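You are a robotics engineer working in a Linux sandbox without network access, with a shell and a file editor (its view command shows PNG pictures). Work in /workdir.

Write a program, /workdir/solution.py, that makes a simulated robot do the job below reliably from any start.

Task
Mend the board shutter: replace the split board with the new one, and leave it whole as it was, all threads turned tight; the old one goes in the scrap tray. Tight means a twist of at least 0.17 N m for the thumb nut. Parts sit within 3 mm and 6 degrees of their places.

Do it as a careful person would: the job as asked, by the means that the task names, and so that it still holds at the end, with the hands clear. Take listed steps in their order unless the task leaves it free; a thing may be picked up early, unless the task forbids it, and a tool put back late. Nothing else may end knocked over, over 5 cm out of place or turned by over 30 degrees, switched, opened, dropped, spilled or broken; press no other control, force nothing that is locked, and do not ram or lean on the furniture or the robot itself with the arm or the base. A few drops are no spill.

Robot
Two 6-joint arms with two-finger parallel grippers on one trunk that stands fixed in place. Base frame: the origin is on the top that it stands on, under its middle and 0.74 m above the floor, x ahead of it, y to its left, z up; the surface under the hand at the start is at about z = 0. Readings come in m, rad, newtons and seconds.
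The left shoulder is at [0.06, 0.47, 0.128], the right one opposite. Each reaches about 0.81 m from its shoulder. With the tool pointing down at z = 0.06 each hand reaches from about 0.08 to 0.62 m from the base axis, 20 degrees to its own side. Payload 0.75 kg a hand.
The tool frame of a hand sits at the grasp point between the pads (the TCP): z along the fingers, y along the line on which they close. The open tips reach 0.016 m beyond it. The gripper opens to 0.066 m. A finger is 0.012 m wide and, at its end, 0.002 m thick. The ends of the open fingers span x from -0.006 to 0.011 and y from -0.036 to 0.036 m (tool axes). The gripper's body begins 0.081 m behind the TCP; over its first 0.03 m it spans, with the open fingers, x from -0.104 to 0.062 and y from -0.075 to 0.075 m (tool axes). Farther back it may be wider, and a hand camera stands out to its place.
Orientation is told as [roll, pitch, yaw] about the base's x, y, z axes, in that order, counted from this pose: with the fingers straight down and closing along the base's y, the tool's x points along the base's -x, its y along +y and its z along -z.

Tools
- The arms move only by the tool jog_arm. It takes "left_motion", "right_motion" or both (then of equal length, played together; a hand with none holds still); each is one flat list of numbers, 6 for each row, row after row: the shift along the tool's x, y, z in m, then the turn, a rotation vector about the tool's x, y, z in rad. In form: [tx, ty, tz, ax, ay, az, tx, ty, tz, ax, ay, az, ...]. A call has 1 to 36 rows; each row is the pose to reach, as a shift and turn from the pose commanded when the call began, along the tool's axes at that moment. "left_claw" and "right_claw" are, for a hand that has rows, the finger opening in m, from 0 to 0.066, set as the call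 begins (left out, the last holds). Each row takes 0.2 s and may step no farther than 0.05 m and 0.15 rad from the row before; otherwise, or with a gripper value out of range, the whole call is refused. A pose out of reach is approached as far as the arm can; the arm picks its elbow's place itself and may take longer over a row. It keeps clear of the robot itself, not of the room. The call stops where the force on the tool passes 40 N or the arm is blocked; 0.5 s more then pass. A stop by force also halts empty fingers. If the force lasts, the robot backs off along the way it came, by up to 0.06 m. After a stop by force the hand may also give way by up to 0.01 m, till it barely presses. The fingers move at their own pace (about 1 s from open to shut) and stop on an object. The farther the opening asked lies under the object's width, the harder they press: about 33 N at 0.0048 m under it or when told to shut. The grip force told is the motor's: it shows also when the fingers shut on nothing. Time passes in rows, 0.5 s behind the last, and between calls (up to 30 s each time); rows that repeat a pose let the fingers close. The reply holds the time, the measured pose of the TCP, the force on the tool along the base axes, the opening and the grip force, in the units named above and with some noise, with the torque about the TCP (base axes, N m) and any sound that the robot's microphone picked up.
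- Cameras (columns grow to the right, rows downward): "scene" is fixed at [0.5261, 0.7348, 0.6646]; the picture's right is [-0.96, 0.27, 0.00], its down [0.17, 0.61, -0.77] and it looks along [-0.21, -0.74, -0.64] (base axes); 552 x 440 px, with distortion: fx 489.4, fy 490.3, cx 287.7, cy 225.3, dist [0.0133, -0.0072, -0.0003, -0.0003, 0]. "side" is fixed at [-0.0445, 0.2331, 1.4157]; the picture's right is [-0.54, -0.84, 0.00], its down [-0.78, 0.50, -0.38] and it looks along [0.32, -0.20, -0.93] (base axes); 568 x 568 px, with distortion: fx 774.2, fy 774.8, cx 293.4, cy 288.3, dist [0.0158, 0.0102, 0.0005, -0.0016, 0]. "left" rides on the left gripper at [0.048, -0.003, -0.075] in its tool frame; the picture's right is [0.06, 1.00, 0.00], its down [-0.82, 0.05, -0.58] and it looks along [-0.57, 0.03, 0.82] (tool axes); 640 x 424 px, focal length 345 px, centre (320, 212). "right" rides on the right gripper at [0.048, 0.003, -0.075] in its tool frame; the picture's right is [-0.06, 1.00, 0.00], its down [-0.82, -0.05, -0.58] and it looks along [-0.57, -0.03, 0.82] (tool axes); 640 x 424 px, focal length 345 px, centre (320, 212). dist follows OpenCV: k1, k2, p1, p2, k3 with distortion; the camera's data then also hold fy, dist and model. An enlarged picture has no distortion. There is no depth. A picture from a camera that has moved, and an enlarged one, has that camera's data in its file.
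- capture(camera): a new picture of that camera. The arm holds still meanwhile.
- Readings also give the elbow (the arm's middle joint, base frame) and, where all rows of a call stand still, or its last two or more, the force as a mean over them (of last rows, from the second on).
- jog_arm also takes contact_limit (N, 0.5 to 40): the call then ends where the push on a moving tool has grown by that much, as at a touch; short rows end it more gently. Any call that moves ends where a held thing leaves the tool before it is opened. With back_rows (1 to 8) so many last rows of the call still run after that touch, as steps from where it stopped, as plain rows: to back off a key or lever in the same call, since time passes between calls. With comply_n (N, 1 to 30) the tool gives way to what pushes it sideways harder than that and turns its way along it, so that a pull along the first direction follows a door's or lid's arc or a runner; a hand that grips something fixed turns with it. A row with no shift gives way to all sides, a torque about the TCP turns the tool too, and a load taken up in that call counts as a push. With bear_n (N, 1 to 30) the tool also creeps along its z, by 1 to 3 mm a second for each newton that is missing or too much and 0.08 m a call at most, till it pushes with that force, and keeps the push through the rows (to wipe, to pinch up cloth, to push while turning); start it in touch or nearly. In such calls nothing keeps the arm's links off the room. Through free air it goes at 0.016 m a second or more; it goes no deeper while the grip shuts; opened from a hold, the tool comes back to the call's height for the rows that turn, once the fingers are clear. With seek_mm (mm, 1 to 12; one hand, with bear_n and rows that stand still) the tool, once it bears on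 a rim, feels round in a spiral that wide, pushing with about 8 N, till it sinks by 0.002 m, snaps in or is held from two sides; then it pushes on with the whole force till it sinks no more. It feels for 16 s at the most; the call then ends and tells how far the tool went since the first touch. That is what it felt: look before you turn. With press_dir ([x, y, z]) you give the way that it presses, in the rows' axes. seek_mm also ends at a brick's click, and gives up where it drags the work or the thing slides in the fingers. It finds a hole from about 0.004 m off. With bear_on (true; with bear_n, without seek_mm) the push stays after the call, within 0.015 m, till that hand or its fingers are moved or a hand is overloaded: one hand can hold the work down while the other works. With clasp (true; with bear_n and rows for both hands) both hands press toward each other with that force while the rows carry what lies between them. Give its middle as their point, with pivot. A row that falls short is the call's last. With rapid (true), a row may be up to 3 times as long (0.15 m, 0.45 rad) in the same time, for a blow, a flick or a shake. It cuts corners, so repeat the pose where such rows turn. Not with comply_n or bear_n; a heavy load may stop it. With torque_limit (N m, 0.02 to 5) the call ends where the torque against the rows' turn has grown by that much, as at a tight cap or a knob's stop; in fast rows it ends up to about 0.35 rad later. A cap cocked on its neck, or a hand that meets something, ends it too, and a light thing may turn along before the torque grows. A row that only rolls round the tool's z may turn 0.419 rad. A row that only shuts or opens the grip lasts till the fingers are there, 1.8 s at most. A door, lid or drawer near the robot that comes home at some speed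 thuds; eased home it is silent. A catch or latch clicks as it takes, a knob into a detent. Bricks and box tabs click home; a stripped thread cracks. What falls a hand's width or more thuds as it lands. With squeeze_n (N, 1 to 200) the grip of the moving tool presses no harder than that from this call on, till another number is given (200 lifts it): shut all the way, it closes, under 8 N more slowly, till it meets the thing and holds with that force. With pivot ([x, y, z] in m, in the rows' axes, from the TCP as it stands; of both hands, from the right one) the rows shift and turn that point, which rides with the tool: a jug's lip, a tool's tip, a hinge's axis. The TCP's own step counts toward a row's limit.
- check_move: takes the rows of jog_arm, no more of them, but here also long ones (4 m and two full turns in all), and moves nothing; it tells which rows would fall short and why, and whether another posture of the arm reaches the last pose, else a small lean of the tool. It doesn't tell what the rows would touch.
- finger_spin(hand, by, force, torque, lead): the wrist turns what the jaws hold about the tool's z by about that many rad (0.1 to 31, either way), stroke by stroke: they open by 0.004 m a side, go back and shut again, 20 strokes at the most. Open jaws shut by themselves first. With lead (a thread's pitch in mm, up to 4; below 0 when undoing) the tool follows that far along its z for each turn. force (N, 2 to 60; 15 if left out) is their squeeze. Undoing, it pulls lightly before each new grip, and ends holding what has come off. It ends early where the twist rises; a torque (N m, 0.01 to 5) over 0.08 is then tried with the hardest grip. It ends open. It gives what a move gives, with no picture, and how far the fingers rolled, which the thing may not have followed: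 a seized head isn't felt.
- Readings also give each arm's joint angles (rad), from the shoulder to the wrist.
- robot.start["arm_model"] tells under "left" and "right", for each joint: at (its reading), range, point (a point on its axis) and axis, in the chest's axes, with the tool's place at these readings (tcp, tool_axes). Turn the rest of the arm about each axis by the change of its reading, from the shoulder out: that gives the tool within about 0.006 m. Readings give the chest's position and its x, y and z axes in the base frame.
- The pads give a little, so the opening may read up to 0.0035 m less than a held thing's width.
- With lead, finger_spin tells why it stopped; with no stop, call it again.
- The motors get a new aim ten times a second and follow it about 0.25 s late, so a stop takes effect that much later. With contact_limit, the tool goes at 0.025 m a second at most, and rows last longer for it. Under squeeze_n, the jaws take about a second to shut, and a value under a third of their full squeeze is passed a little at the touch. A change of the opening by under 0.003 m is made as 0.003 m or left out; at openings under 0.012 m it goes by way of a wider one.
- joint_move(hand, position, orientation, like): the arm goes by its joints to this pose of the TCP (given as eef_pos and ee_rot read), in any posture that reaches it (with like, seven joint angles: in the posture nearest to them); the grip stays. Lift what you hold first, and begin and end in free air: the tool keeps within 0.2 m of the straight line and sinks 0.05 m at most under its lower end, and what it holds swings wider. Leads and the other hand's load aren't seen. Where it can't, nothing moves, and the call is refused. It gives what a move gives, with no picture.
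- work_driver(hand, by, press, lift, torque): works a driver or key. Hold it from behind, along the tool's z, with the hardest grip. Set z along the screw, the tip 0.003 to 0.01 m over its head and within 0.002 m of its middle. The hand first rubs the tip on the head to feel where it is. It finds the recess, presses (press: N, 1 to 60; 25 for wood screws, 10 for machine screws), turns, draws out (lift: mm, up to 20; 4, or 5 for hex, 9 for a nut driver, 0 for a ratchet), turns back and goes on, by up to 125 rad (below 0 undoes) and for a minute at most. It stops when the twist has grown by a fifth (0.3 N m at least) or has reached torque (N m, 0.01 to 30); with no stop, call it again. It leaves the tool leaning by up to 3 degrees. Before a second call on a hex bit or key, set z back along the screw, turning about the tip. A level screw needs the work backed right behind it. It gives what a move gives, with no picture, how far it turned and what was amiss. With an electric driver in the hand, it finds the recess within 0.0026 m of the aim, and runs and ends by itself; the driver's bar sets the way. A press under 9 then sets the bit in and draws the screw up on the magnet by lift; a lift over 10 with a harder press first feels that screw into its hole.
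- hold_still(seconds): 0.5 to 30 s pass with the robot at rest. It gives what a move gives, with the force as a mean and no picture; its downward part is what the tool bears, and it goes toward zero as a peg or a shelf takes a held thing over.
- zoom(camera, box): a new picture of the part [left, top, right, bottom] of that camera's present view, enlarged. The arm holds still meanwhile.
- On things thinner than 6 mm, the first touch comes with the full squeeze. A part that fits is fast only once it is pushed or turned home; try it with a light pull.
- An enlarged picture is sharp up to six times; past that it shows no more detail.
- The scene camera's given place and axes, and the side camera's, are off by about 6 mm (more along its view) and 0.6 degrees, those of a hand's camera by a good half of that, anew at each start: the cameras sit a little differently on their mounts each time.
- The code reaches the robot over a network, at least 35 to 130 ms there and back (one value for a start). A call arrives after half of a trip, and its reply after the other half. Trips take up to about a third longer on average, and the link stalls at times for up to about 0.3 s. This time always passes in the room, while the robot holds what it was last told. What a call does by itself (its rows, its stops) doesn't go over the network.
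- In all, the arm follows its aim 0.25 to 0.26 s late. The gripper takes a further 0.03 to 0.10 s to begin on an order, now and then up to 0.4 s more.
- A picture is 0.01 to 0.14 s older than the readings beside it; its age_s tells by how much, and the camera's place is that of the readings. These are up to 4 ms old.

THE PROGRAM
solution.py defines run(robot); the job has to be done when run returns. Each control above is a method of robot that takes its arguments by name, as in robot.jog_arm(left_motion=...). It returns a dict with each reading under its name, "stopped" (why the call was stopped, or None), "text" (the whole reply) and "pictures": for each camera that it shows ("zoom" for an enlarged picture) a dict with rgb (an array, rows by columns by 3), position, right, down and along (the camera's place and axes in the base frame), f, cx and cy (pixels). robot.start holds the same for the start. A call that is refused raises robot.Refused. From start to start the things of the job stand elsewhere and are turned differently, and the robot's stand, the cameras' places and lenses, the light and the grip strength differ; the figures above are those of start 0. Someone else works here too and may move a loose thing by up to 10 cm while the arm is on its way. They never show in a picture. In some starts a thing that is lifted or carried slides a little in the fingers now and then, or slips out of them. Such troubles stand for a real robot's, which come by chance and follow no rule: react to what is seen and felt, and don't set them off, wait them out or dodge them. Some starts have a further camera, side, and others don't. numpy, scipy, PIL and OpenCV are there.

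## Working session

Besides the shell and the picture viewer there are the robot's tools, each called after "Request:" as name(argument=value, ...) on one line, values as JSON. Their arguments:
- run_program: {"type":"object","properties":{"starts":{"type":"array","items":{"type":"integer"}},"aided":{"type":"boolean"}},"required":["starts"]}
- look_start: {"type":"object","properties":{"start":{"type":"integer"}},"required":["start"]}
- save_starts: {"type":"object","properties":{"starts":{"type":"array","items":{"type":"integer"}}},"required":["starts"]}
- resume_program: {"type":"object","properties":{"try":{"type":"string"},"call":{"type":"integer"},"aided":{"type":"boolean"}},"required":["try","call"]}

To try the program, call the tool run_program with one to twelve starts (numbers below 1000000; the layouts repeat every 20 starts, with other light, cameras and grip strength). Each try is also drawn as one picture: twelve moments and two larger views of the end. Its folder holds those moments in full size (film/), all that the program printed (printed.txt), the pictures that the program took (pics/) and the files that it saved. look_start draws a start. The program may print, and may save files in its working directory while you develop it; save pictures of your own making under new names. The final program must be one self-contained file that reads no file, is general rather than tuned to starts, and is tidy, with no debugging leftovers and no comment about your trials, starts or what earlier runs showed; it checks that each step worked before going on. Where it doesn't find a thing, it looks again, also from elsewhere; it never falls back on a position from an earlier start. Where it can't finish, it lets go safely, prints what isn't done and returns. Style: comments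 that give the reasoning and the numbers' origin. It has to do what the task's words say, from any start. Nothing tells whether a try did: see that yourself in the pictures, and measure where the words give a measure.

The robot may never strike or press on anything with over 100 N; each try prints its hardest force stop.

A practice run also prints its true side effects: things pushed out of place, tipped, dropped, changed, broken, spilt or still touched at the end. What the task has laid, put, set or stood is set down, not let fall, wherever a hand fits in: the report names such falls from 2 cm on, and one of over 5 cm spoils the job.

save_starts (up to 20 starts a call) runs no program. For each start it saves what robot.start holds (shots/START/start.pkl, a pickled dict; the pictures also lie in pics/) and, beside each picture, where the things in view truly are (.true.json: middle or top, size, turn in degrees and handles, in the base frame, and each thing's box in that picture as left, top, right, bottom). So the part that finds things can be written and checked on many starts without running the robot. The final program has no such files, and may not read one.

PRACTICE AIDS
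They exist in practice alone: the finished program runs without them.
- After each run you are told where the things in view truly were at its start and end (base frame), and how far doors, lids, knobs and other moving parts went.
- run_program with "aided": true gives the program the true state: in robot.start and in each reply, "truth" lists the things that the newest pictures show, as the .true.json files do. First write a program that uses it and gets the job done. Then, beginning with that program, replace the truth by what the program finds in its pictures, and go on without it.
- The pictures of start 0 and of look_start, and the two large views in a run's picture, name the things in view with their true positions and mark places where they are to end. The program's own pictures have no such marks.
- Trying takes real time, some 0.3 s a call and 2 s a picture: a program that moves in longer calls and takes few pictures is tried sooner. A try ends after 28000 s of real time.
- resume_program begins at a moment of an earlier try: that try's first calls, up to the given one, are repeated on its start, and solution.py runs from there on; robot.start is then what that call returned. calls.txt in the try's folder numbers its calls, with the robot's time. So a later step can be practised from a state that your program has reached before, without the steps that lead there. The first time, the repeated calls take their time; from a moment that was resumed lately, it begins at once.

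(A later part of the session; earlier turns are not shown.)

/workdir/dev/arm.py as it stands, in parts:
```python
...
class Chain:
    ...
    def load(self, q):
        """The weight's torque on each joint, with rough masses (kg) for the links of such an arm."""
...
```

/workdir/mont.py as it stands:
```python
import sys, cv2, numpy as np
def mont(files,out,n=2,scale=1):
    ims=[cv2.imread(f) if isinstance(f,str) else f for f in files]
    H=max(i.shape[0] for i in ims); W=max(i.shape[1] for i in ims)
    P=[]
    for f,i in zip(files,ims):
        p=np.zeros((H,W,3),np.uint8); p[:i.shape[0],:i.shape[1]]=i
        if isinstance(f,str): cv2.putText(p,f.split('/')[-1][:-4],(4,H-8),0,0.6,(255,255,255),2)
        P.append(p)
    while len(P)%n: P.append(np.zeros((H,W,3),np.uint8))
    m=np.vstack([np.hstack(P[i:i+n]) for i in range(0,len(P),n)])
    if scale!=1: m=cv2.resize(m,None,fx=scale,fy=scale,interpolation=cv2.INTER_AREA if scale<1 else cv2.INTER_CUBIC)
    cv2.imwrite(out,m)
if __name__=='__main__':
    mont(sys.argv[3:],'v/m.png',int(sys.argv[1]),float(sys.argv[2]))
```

```bash
cd /workdir; python3 rep.py 024 180 | cut -c1-200
```

```text
##### runs/024_start26 done at 1132.1
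179 t457   fix left 0.68 23 px 3.6 surprise [-0.6  0.2 -0.3] [ 1.1  0.1 -1.1] at [-32.4 217.7  73.8]
292 t682   fix left 0.67 45 px 19.0 surprise [ 0.1 -1.3 -0.8] [-3.  -0.4  0.3] at [-28.5 201.3  69.8]
presses [1, 1, 1, 1, 1, 1, 1]
##### runs/024_start27 done at 1178.2
179 t439   hold far left nut 0.94 33 change [-2.5 -0.2  0.6  0.1  2.2  0.3] slide [-3.4 -0.2  3.   0.1  2.2  0.3] gap 0.0224
253 t581   hold split board 0.59 60 change [ 0.2 -0.   1.   0.2 24.7 -1.5] slide [-0.8  0.   1.6  0.2 25.8  0. ] gap 0.0541
253 t581   hold split board 0.92 92 change [-0.1 -0.   3.7 -1.  -0.4 -1.7] slide [-1.1  0.   4.3 -1.   0.7 -0.2] gap 0.0541
299 t672   fix right 0.62 34 px 8.3 surprise [-0.5  0.6  0.2] [ 0.5 -0.3  0.6] at [ -22.  -199.2   70. ]
325 t719   fix left 0.65 44 px 19.6 surprise [-0.4 -2.5  0.5] [ 2.   0.9 -0.1] at [-28.6 201.4  70.7]
presses [1, 1, 1, 1, 1, 1, 1]
##### runs/024_start28 done at 1137.0
289 t665   fix right 0.63 27 px 8.1 surprise [-1.1 -0.4 -0.1] [-0.1  0.2 -1.7] at [ -22.3 -198.7   70.2]
311 t708   fix left 0.67 48 px 19.4 surprise [ 0.5 -0.1  0.1] [ 1.2  0.3 -2.9] at [-31.3 199.5  71.9]
presses [1, 1, 1, 1, 1, 1, 1]
##### runs/024_start29 done at 1196.9
265 t592   confirm new board 1.00 123 change [ 3.7 -3.   0.2 -3.6 -2.7  1.4] at [ 172.3 -219.2   25.4   -1.4    4.4    0.8]
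306 t662   fix right 0.66 31 px 8.1 surprise [-0.5 -0.2  0.4] [ 1.7 -1.1 -1.2] at [ -19.3 -198.2   70.4]
332 t706   fix left 0.62 39 px 19.7 surprise [ 1.4 -0.4  0.1] [-2.2 -1.1 -0.9] at [-30.1 199.8  70.7]
presses [1, 1, 2, 1, 2, 2, 1]
##### runs/024_start30 done at 1192.3
257 t610   confirm new board 1.00 129 change [-2.4 -5.3  0.5  1.7 -3.7 -0. ] at [ 172.9 -218.3   25.3    3.    -4.     3.2]
293 t676   fix right 0.66 31 px 8.4 surprise [-1.5  0.7  0.1] [ 0.2 -0.3  0.5] at [ -20.2 -200.    69.6]
318 t722   fix left 0.66 40 px 18.9 surprise [ 0.1 -0.5  0.1] [ 1.3  0.8 -2.1] at [-30.5 201.1  71.2]
presses [1, 1, 1, 1, 2, 1, 1]
##### runs/024_start31 done at 1181.2
310 t696   fix left 0.62 34 px 19.3 surprise [ 2.4  1.7 -0.5] [  0.6  -0.2 -26.1] at [-30.1 199.3  71.7]
320 t714   confirm left strap 0.67 63 change [ 0.9 -0.2  4.6 -0.4 -4.7 14.1] at [  2.3 104.   48.6  -0.4  -4.7  14.1]
329 t726   hold left strap 0.81 77 change [-0.1 -0.  -2.4 -3.4 62.3 -0.5] slide [-0.3 -0.  -3.  -3.4 62.3 -0.5] gap 0.0294
presses [1, 1, 2, 1, 1, 1, 1]
##### runs/024_start32 done at 1191.2
168 t425   hold far left nut 1.00 35 change [-2.2 -0.1  1.8 -0.5  3.7  0.1] slide [-2.1 -0.1  0.6 -0.5  3.7  0.1] gap 0.0224
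presses [2, 1, 1, 1, 1, 1, 1]
##### runs/024_start33 FAILED take off the left strap Trouble('the strap rests is nowhere to be seen')
191 t467    ! jog_arm stopped in row 3 (left hand): the held thing left the tool; the commanded pose is now the measured one
192 t467 LOST left strap the fingers are 0 mm apart
204 t500   fix left 0.64 30 px 3.9 surprise [-0.1 -0.2  0.1] [ 0.2  0.5 -0.3] at [-63.6 296.3 221.1]
222 t543    ! jog_arm stopped in row 9 (right hand): the arm was blocked (upper arm on something outside); the commanded pose is now the measured one
    raise Trouble('the %s is nowhere to be seen' % thing.name)
<run_path>.Trouble: the strap rests is nowhere to be seen
presses []
##### runs/024_start34 done at 1162.9
281 t641   fix right 0.65 37 px 8.3 surprise [0.4 0.5 0.4] [ 0.1 -0.1 -1.1] at [ -23.2 -197.3   70.4]
305 t685   fix left 0.50 38 px 19.2 surprise [-0.6 -0.6  0.3] [-0.7 -0.6 -0. ] at [-26.8 200.8  71.1]
305 t685   fix left 0.56 37 px 26.6 surprise [-0.6 -0.5  0.2] [-2.4 -1.2  0.2] at [-26.8 200.8  71.1]
presses [1, 1, 1, 1, 1, 3, 1]
##### runs/024_start102 done at 1191.3
141 t349   fix left 0.10 84 px 4.9 surprise [-0.1 -0.2  0.5] [-0.5  0.1 -1.5] at [ 68.9 106.8 110.7]
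252 t588   confirm new board 1.00 125 change [-3.6 -2.8 -0.9  0.7  0.5  1.2] at [ 170.  -218.7   24.    -3.2   -0.5    0.1]
264 t608   hold new board 0.56 57 change [ 1.  -0.1  1.2  0.2 47.1  0.4] slide [ 0.4 -0.1  1.   0.3 49.1  1.4] gap 0.0543
264 t608   hold new board 0.97 95 change [ 0.  -0.   6.5  2.6  0.2  0.4] slide [-0.6 -0.1  6.2  2.6  2.1  1.5] gap 0.0543
268 t620 ODD hold
presses [1, 1, 1, 1, 1, 1, 1]
##### runs/024_start130 done at 1476.0
247 t579   confirm new board 0.99 124 change [-3.5 -6.8 -1.4 -0.3  1.  -2.7] at [ 171.1 -220.1   24.6    0.5   -0.1   -2.7]
255 t590   hold new board 0.56 50 change [ 0.3 -0.   1.4 -0.1 56.2 -1. ] slide [ 1.1 -0.   1.3 -0.1 56.2 -1. ] gap 0.0543
255 t590   hold new board 1.00 90 change [-0.5  0.   6.6 -1.4  8.9 -0.1] slide [ 0.4  0.   6.5 -1.4  8.9 -0.1] gap 0.0543
255 t590 ODD hold
277 t629   hold new board 0.56 43 change [-0.   0.  -0.1 -0.1  1.5 -0.2] slide [ 0.8 -0.  -0.6  0.2  3.7  1.8] gap 0.0543
277 t629   hold new board 0.56 43 change [-0.   0.  -0.1  2.1  1.8 -0.1] slide [ 0.8 -0.  -0.6  2.4  4.1  1.9] gap 0.0543
277 t629 ODD hold
303 t684   hold new board 0.58 45 change [-0.1 -0.   0.   0.   0.   0.2] slide [ 1.3 -0.  -0.   0.1  5.8  1.1] gap 0.0543
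303 t684   hold new board 0.59 46 change [-0.  -0.   0.   0.4 -0.2  0.2] slide [ 1.4 -0.  -0.   0.5  5.6  1.2] gap 0.0543
303 t684 ODD hold
329 t731    ! jog_arm stopped in row 11 (right hand): the held thing left the tool; the commanded pose is now the measured one
330 t731 LOST new board the fingers are 13 mm apart
351 t783   hold new board 0.59 44 change [-0.2  0.   0.1 -0.1  0.4  0.1] slide [  0.5  -0.1  -1.2   0.5 -28.5   9.7] gap 0.0543
351 t783   hold new board 0.59 44 change [ 0.1  0.  -0.1  2.6  0.8  0.8] slide [  0.8  -0.   -1.3   3.2 -28.1  10.4] gap 0.0543
351 t783 ODD hold
379 t841   hold new board 0.56 44 change [-0.1  0.   0.1 -0.1 -0.1 -0.1] slide [ 0.2 -0.  -1.2 -0.   6.8 -0.7] gap 0.0543
379 t841   hold new board 0.55 43 change [ 0.2  0.   0.   0.3 -0.7 -0.1] slide [ 0.5 -0.  -1.2  0.3  6.2 -0.7] gap 0.0543
379 t841 ODD hold
404 t895   hold new board 0.65 52 change [-0.1  0.  -0.1 -0.2  0.9 -0.1] slide [-0.3 -0.   0.   0.2  1.9  0.5] gap 0.0543
404 t895   hold new board 0.65 51 change [ 0.   0.  -0.1  1.5  0.6 -0.1] slide [-0.1 -0.   0.   1.9  1.7  0.5] gap 0.0543
404 t895 ODD hold
presses [1, 1, 1, 1, 1, 1, 1]
##### runs/024_start141 done at 1132.0
252 t581   confirm new board 0.99 122 change [2.7 5.6 1.8 6.1 1.6 1.5] at [ 171.8 -219.3   24.4    3.2    4.1    0.2]
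267 t612   hold new board 0.71 81 change [ 0.2 -0.  -0.4  0.1  2.2 -0.1] slide [ 0.6 -0.1 -1.   0.3  3.4  4.2] gap 0.0542
289 t647   fix right 0.63 26 px 8.3 surprise [-0.9 -0.4 -0.2] [-0.2  0.   0.5] at [ -20.7 -199.8   71.3]
presses [1, 1, 1, 1, 1, 1, 1]
```

```bash
cd /workdir; sed -n '/===== 11/,/===== 13/p' runs/024_start29/out.txt | grep -vE "  fix|  hold" | cut -c1-200; awk '$1>=170' runs/024_start33/out.txt | grep -vE "  fix|^ " | cut -c1-200 | head -50
```

```text
355 t740 ===== 11 fit and tighten the far left nut cpu 35
355 t740   chose left cost 0.65 grip 0 [ 0.   0.  19.5] lean 0 0 room 3.8
357 t742   confirm far left nut 1.00 52 change [ 0.1  0.1 -0.4  1.5  0.2 -0. ] at [70.3 59.7 42.9  1.9 -2.   2.5]
359 t746 at far left nut [-0.7 -0.9 -0.1  1.6  1.   2.7] [-2.7  4.8 -1.1]
361 t750 lifted far left nut by 19.4 [72.  60.1 77.2] 0.0221 33.1 [-0.6  1.9 -0.6]
363 t753 carried far left nut 6 of 6 [ 67.7 103.4  89.8] 0.0221 [ 1.1 -1.8 -0.5]
372 t762 hover [ 1.1 -1.2  1.7] [-6.4 -1.8 -4.9]
373 t764 PRESSED far left nut 0 [ 0.9 -0.1 -4.   4.6  4.  -5.3] [-2.3  3.1 -0.1]
374 t767   stroke turned 3.69 [-0.8 -0.2 19.8] 0.0221 0.07 [-1.8  2.5  1.6]
377 t777   stroke turned 9.16 [-0.3  0.2 20.2] 0.0221 0.05 [-1.3  1.5 -4.7]
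380 t787   stroke turned 14.65 [-0.5  0.2 20.5] 0.0221 0.07 [-2.4  2.1  0.2]
384 t797   stroke turned 20.14 [ 1.2 -0.4 21.4] 0.0221 0.08 [-0.8  0.4  0.2]
387 t806   stroke turned 25.62 [ 0.7  0.2 19.6] 0.0221 0.06 [ 0.2 -1.6  0.5]
389 t815   stroke turned 31.07 [ 0.1 -0.7 19.5] 0.0221 0.05 [0.9 0.6 1.1]
393 t825   stroke turned 36.48 [ 1.5 -0.8 19.2] 0.0221 0.08 [ 0.7 -1.3  0.2]
395 t830   stroke turned 36.47 [-0.2  0.3 18.8] 0.0221 0.09 [-0.9  0.9  0.2]
396 t834    ! jog_arm stopped in row 16 (left hand): the torque grew by the amount asked; the commanded pose is now the measured one
396 t834   stroke turned 37.94 [-0.4 -0.1 19. ] 0.0221 -0.25 [-1.5  1.3 -0.2]
399 t838 tight far left nut 
 [[-1342 -1292 -1244]
 [   31    31    33]
 [  260   310   360]
 [  221   221   221]
 [    5     4     4]]
403 t842   confirm far left nut 0.92 48 change [ 0.1 -0.3  1.  -2.8 -3.4  0. ] at [ 71.1 104.7  49.   -2.8  -3.4   0. ]
403 t842 ===== 12 fit and tighten the near left nut cpu 36
403 t842   chose left cost 0.39 grip 0 [ 0.   0.  19.5] lean 0 0 room 4.2
405 t845   confirm near left nut 0.96 50 change [-0.  -0.1  0.2 -3.7 -1.1  0. ] at [-70.   58.3  43.8  -4.3  -2.6   4.1]
410 t852 at near left nut [-0.2 -0.8  1.2 -2.  -0.7  3.3] [ 0.2  1.  -0.6]
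412 t855 lifted near left nut by 13.0 [-70.8  59.3  71.2] 0.0221 32.7 [ 1. -1. -1.]
414 t859 carried near left nut 6 of 6 [-73.8 101.6  89.7] 0.0221 [ 1.5 -4.1 -0.6]
423 t868 hover [-0.8  0.8 -2.3] [  1.5   0.9 -13.3]
424 t870 PRESSED near left nut 0 [ -0.7   1.   -0.1   1.2  -0.1 -11.6] [-1.6  3.4  7.6]
425 t871   sunk [ -0.7   1.    0.    6.8   2.1 -11.6] [-2.8  6.4 12.2]
429 t874 hover [0.  0.4 1. ] [-1.7  2.7  1.1]
430 t876 PRESSED near left nut 0 [ 0.2  1.1 -4.8  7.7  4.4  0.4] [-0.1  0.2  0.4]
431 t879   stroke turned 3.95 [ 0.2  0.9 17.5] 0.0221 0.09 [-0.4  1.1  0.9]
436 t892   stroke turned 9.46 [ 0.2  1.1 19.8] 0.0221 0.05 [-0.2 -0.8  0.8]
438 t901   stroke turned 14.91 [ 1.2  0.9 20.6] 0.0221 0.03 [ 0.2 -0.9  0. ]
441 t911   stroke turned 20.40 [ 2.2 -0.2 21.6] 0.0221 0.09 [-0.4 -4.2 -2. ]
445 t922   stroke turned 25.88 [ 2.6 -2.  22.4] 0.0221 0.08 [ 1.7 -2.6 -0.4]
449 t934   stroke turned 31.34 [ 2.  -1.1 19. ] 0.0221 0.08 [ 1.8 -3.2 -0.7]
451 t941   stroke turned 36.47 [ 0.6 -0.1 18.7] 0.0221 0.06 [ 0.4 -0.6  0.2]
452 t943   stroke turned 36.84 [ 0.3 -0.2 18.7] 0.0221 0.08 [ 0.8 -1.6 -0.3]
454 t948   stroke turned 36.83 [ 0.  -0.7 19.6] 0.0224 0.06 [ 0.2 -1.   0.3]
455 t954    ! jog_arm stopped in row 29 (left hand): the torque grew by the amount asked; the commanded pose is now the measured one
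455 t954   stroke turned 39.51 [-0.3  0.7 19.8] 0.0221 -0.22 [-1.   0.4 -0.2]
459 t959 tight near left nut 
 [[-24  19  75 119]
 [ 27  34  28  34]
 [270 310 290 370]
 [221 221 224 224]
 [  7  11  11  16]]
464 t964   confirm near left nut 0.96 50 change [ 0.3 -0.1 -0.1 -0.3 -2.8  0. ] at [-70.7 104.9  47.9  -0.3  -2.8   0. ]
464 t964 ===== 13 fit and tighten the far right nut cpu 37
170 t428   hold far left nut 0.94 32 change [-0.8  0.2  1.4  0.4  2.6 -0.3] slide [-1.1  0.2  1.9  0.4  2.6 -0.3] gap 0.0221
171 t432 carried far left nut 6 of 6 [73.1 59.7 99.6] 0.0221 [ 1.2 -1.1  0.1]
172 t432   hold far left nut 0.94 32 change [ 0.1  0.  -0.3 -0.7 -1.1 -0. ] slide [-1.   0.2  1.5 -0.3  1.5 -0.3] gap 0.0221
173 t434 hover [-1.   1.2 -1.5] [2.7 4.4 3.6]
174 t436 down [69.7 60.1 63.8] short 9.0 [-3.   4.7  3.1]
177 t439   confirm far left nut 0.98 51 change [-0.4  0.2  0.7  4.1 -1.5 -0. ] at [70.2 60.4 43.5  4.1 -1.5  3.6]
177 t439 ===== 5 take off the left strap cpu 25
179 t443   scan strap rests [('1.00', 113, 5, 1.0, 325.0, 13.0, 0), ('0.51', 90, 6, 121.0, 326.0, 14.0, 3), ('0.15', 80, 0, 18.0, 344.0, 10.0, 0)]
179 t443 FOUND strap rests [  0.8 325.1  13.4   6.1   0.3   0.6]
179 t443   chose left cost 0.33 grip 0 [-32.5   0.   12. ] lean 0 0 room 1.0
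181 t448   confirm left strap 0.85 80 change [-0.8 -0.1  0.4 -3.3  0.9  1.4] at [ -0.8 104.9  44.4  -3.3   0.9   1.4]
185 t454 at left strap [ 0.7  0.5  1.  -2.2  2.3  1.2] [ 0.1 -0.6  0. ]
187 t457 lifted left strap by 28.4 [-32.7 105.9  79.9] 0.0294 33.0 [ 1.3 -2.1 -3.6]
188 t457   hold left strap 0.92 85 change [-0.7  0.   0.6  1.4  4.   1. ] slide [-1.3  0.  -0.3  1.4  4.   1. ] gap 0.0294
189 t464 carried left strap 12 of 21 [-33.8 217.4  73.1] 0.0294 [ 1.4 -3.  -2. ]
190 t464   hold left strap 0.95 87 change [ 0.  -0.   0.2 -0.3 -1.4 -0. ] slide [-1.3  0.  -0.2  1.1  2.6  1. ] gap 0.0294
191 t467    ! jog_arm stopped in row 3 (left hand): the held thing left the tool; the commanded pose is now the measured one
191 t467 carried left strap 11 of 11 [-33.6 237.5  70.2] 0.0 [-1.5  1.4 -0.1]
192 t467 LOST left strap the fingers are 0 mm apart
200 t478   scan left strap [('0.94', 315, 35, -1.0, 226.0, 16.0, 22), ('0.94', 315, 35, -1.0, 226.0, 16.0, 22), ('0.94', 315, 35, -1.0, 226.0, 16.0, 22)]
200 t478 FOUND left strap [ -1.  226.5  16.3 381.2  -5.4 -15.1]
202 t497   scan strap rests [('1.00', 103, 3, 0.0, 325.0, 14.0, 1), ('0.58', 88, 4, 124.0, 328.0, 7.0, 3), ('0.46', 81, 4, 18.0, 329.0, 7.0, 1)]
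204 t500   scan strap rests [('1.00', 168, 3, 1.0, 325.0, 13.0, 0), ('1.00', 88, 4, -118.0, 329.0, 6.0, 0), ('1.00', 88, 4, -118.0, 329.0, 6.0, 0)]
206 t503   scan strap rests [('0.61', 43, 2, 317.0, 152.0, 11.0, 0), ('0.31', 42, 1, 179.0, 313.0, 10.0, 0), ('0.21', 32, 0, 167.0, 332.0, 9.0, 0)]
208 t508   scan strap rests [('0.50', 56, 1, -0.0, 259.0, 17.0, 1), ('0.49', 48, 4, 8.0, 137.0, 27.0, 1), ('0.18', 17, 3, -4.0, 137.0, 11.0, 1)]
210 t512   scan strap rests [('0.55', 48, 2, 51.0, -2.0, 21.0, 1), ('0.36', 61, 2, 321.0, 162.0, 12.0, 0), ('0.34', 60, 4, 200.0, 132.0, 8.0, 0)]
212 t517   scan strap rests [('0.42', 84, 1, -116.0, 328.0, 10.0, 0), ('0.36', 60, 2, -117.0, 259.0, 11.0, 0), ('0.14', 42, 0, -195.0, 215.0, 11.0, 0)]
214 t521   scan strap rests [('0.36', 66, 2, -196.0, 129.0, 11.0, 0), ('0.15', 68, 0, -197.0, 59.0, 13.0, 0), ('0.15', 64, 0, -195.0, 80.0, 9.0, 0)]
217 t530   scan strap rests [('0.33', 36, 0, -48.0, -194.0, 10.0, 0), ('0.32', 25, 2, -54.0, -229.0, 14.0, 0), ('0.29', 30, 2, -44.0, -270.0, 12.0, 1)]
219 t534   scan strap rests [('0.48', 78, 3, 300.0, -152.0, 15.0, 3), ('0.46', 77, 2, 296.0, -140.0, 20.0, 1), ('0.40', 71, 4, 305.0, -130.0, 11.0, 1)]
221 t539   scan strap rests [('0.43', 67, 2, -195.0, -24.0, 15.0, 0), ('0.31', 73, 1, -197.0, -53.0, 17.0, 1), ('0.18', 31, 2, -207.0, -135.0, 9.0, 0)]
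222 t543    ! jog_arm stopped in row 9 (right hand): the arm was blocked (upper arm on something outside); the commanded pose is now the measured one
223 t543   scan strap rests [('0.28', 50, 4, -88.0, -261.0, 20.0, 1), ('0.25', 44, 3, 5.0, -273.0, 37.0, 0), ('0.21', 42, 0, -191.0, -236.0, 11.0, 0)]
225 t548   scan strap rests [('0.39', 69, 4, 330.0, -237.0, 4.0, 2), ('0.31', 55, 2, 175.0, -301.0, 11.0, 1), ('0.31', 33, 1, 170.0, -188.0, 5.0, 1)]
227 t552   scan strap rests [('0.65', 55, 2, -184.0, -367.0, -4.0, 1), ('0.27', 43, 1, -109.0, -399.0, 15.0, 0), ('0.28', 30, 2, -188.0, -413.0, 6.0, 1)]
227 t552 Traceback (most recent call last):
<run_path>.Trouble: the strap rests is nowhere to be seen
```

```bash
cd /workdir; python3 mont.py 2 1.0 runs/024_start130/ov_277_look.jpg runs/024_start130/ov_351_look.jpg runs/024_start31/ov_310_look.jpg runs/024_start34/ov_305_look.jpg runs/024_start33/ov_202_scan0_strap_rests.jpg runs/024_start102/ov_141_look.jpg; python3 - <<'E'
import pickle,numpy as np
log=pickle.load(open('runs/024_start33/log.pkl','rb'))
for i in range(217,227):
    n,k,r=log[i]
    print(i+1,n[:3],r['right_eef_pos'],r['right_elbow'],r['right_joint angles'],r['right_wrist_force'])
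E
awk '$1>=308 && $1<=335' runs/024_start31/out.txt | cut -c1-170
```

```text
218 jog [0.4202, -0.1651, 0.2192] [0.2, -0.3562, 0.3751] [0.686, 0.436, 0.0, 0.988, 0.038, 1.745, 0.695] [-4.5, -3.5, -3.0]
219 cap [0.4202, -0.1651, 0.2192] [0.2, -0.3562, 0.3751] [0.686, 0.436, 0.0, 0.988, 0.038, 1.745, 0.695] [-4.5, -3.5, -3.0]
220 jog [0.0036, -0.1701, 0.2137] [0.0579, -0.4582, 0.4339] [1.744, -0.155, 0.0, 1.794, 0.019, 1.536, 1.749] [0.9, -1.7, -1.3]
221 cap [0.0036, -0.1701, 0.2137] [0.0579, -0.4582, 0.4339] [1.744, -0.155, 0.0, 1.794, 0.019, 1.536, 1.749] [0.9, -1.7, -1.3]
222 jog [0.1104, -0.3046, 0.2176] [0.018, -0.585, 0.408] [1.223, -0.607, 0.0, 2.149, 0.045, 1.625, 1.216] [0.1, -1.5, -1.9]
223 cap [0.1104, -0.3046, 0.2176] [0.018, -0.585, 0.408] [1.223, -0.607, 0.0, 2.149, 0.045, 1.625, 1.216] [0.1, -1.5, -1.9]
224 jog [0.4169, -0.3687, 0.2181] [0.1349, -0.451, 0.424] [0.253, 0.059, 0.0, 1.532, 0.047, 1.581, 0.251] [-1.9, -0.6, -1.8]
225 cap [0.4169, -0.3687, 0.2181] [0.1349, -0.451, 0.424] [0.253, 0.059, 0.0, 1.532, 0.047, 1.581, 0.251] [-1.9, -0.6, -1.8]
226 jog [0.0743, -0.4673, 0.2214] [-0.184, -0.3809, 0.2892] [-0.351, -1.213, 0.0, 2.327, 0.042, 2.011, -0.34] [0.3, -0.3, 1.8]
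227 cap [0.0743, -0.4673, 0.2214] [-0.184, -0.3809, 0.2892] [-0.351, -1.213, 0.0, 2.327, 0.042, 2.011, -0.34] [0.3, -0.3, 1.8]
308 t689   hold left strap 0.93 83 change [-0.3 -0.  -1.   0.7 -2.8  0.6] slide [ 0.4 -0.  -0.3  0.7 -2.8  0.6] gap 0.0294
308 t689   fix left 0.00 0 px 24.3 surprise [0. 0. 0.] [-0. -0. -0.] at [-31.8 325.7  68.8]
309 t696 carried left strap 12 of 21 [-30.1 199.3  71.7] 0.0294 [-1.   1.8 -2. ]
310 t696   hold left strap 0.93 81 change [ 0.1  0.   0.1 -1.8 -1.4 -0.3] slide [ 0.5 -0.  -0.2 -1.1 -4.3  0.4] gap 0.0294
310 t696   fix left 0.62 34 px 19.3 surprise [ 2.4  1.7 -0.5] [  0.6  -0.2 -26.1] at [-30.1 199.3  71.7]
311 t703 carried left strap 11 of 11 [-31.3 106.2  83.8] 0.0294 [-0.7  3.6 -3.1]
312 t703   hold left strap 0.93 82 change [-0.7  0.2  0.1 -0.5  2.3  2.5] slide [-0.2  0.2 -0.1 -1.6 -1.9  2.9] gap 0.0294
312 t703   fix left 0.14 16 px 4.9 surprise [-0.   0.1  0.2] [-0.9  1.4 -0.2] at [-31.3 106.2  83.8]
312 t703   fix left 0.90 43 px 19.0 surprise [ 0.9 -1.9  0.1] [-7.4  0.4 17.8] at [-31.3 106.2  83.8]
314 t706 hover [-0.2 -0.4 -0.5] [ 2.4 -1.9  3. ]
315 t707 PRESSED left strap 0 [ 0.3 -0.6 -2.9  8.3 -1.2  0.3] [-0.7  3.8  5.3]
316 t708   sunk [ 1.4 -0.8 -5.3  8.2 -1.2  2.3] [0.7 1.3 5.3]
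317 t710 seated left strap [ 1.5 -1.   8.4 -7.3 -3.6  3.1] [-1.7  4.6 14. ]
320 t714   fix left 0.85 70 px 7.7 surprise [-0.1 -0.1  0. ] [ 1.5 -0.9  7.3] at [-32.  104.4  88.7]
320 t714   confirm left strap 0.67 63 change [ 0.9 -0.2  4.6 -0.4 -4.7 14.1] at [  2.3 104.   48.6  -0.4  -4.7  14.1]
320 t714   chose left cost 0.75 grip 0 [-32.5   0.   12. ] lean 0 0 room 0.4
322 t716   fix left 0.85 67 px 2.6 surprise [ 0.3 -0.3  0.4] [-0.5 -1.2  0.9] at [-30.4 102.9  99.5]
322 t716   confirm left strap 0.75 68 change [-0.1  0.   1.7  1.9  8.6  7.1] at [  2.2 104.1  50.3   1.4   3.9  21.2]
326 t722 at left strap [ 0.5  0.5  0.6  0.2 -1.2  0.6] [ 0.5  0.9 -0.2]
328 t726 lifted left strap by 22.3 [-30.1 104.8  78.7] 0.0294 32.6 [ 1.1 -1.3 -2.9]
329 t726   hold left strap 0.81 77 change [-0.1 -0.  -2.4 -3.4 62.3 -0.5] slide [-0.3 -0.  -3.  -3.4 62.3 -0.5] gap 0.0294
329 t726   fix left 0.88 42 px 5.5 surprise [-0.2  0.1  0.1] [0.6 1.1 2.4] at [-30.1 104.8  78.7]
330 t728 carried left strap 4 of 4 [-32.1 105.   90.1] 0.0294 [ 0.8 -2.3 -2.8]
331 t728   hold left strap 0.83 75 change [ 0.9  0.1  0.4  0.6 -8.6  1.8] slide [ 0.6  0.  -2.6 -2.8 53.7  1.2] gap 0.0294
331 t728   fix left 0.86 37 px 2.4 surprise [0.3 0.1 0.5] [-0.1 -0.7  1. ] at [-32.1 105.   90.1]
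```

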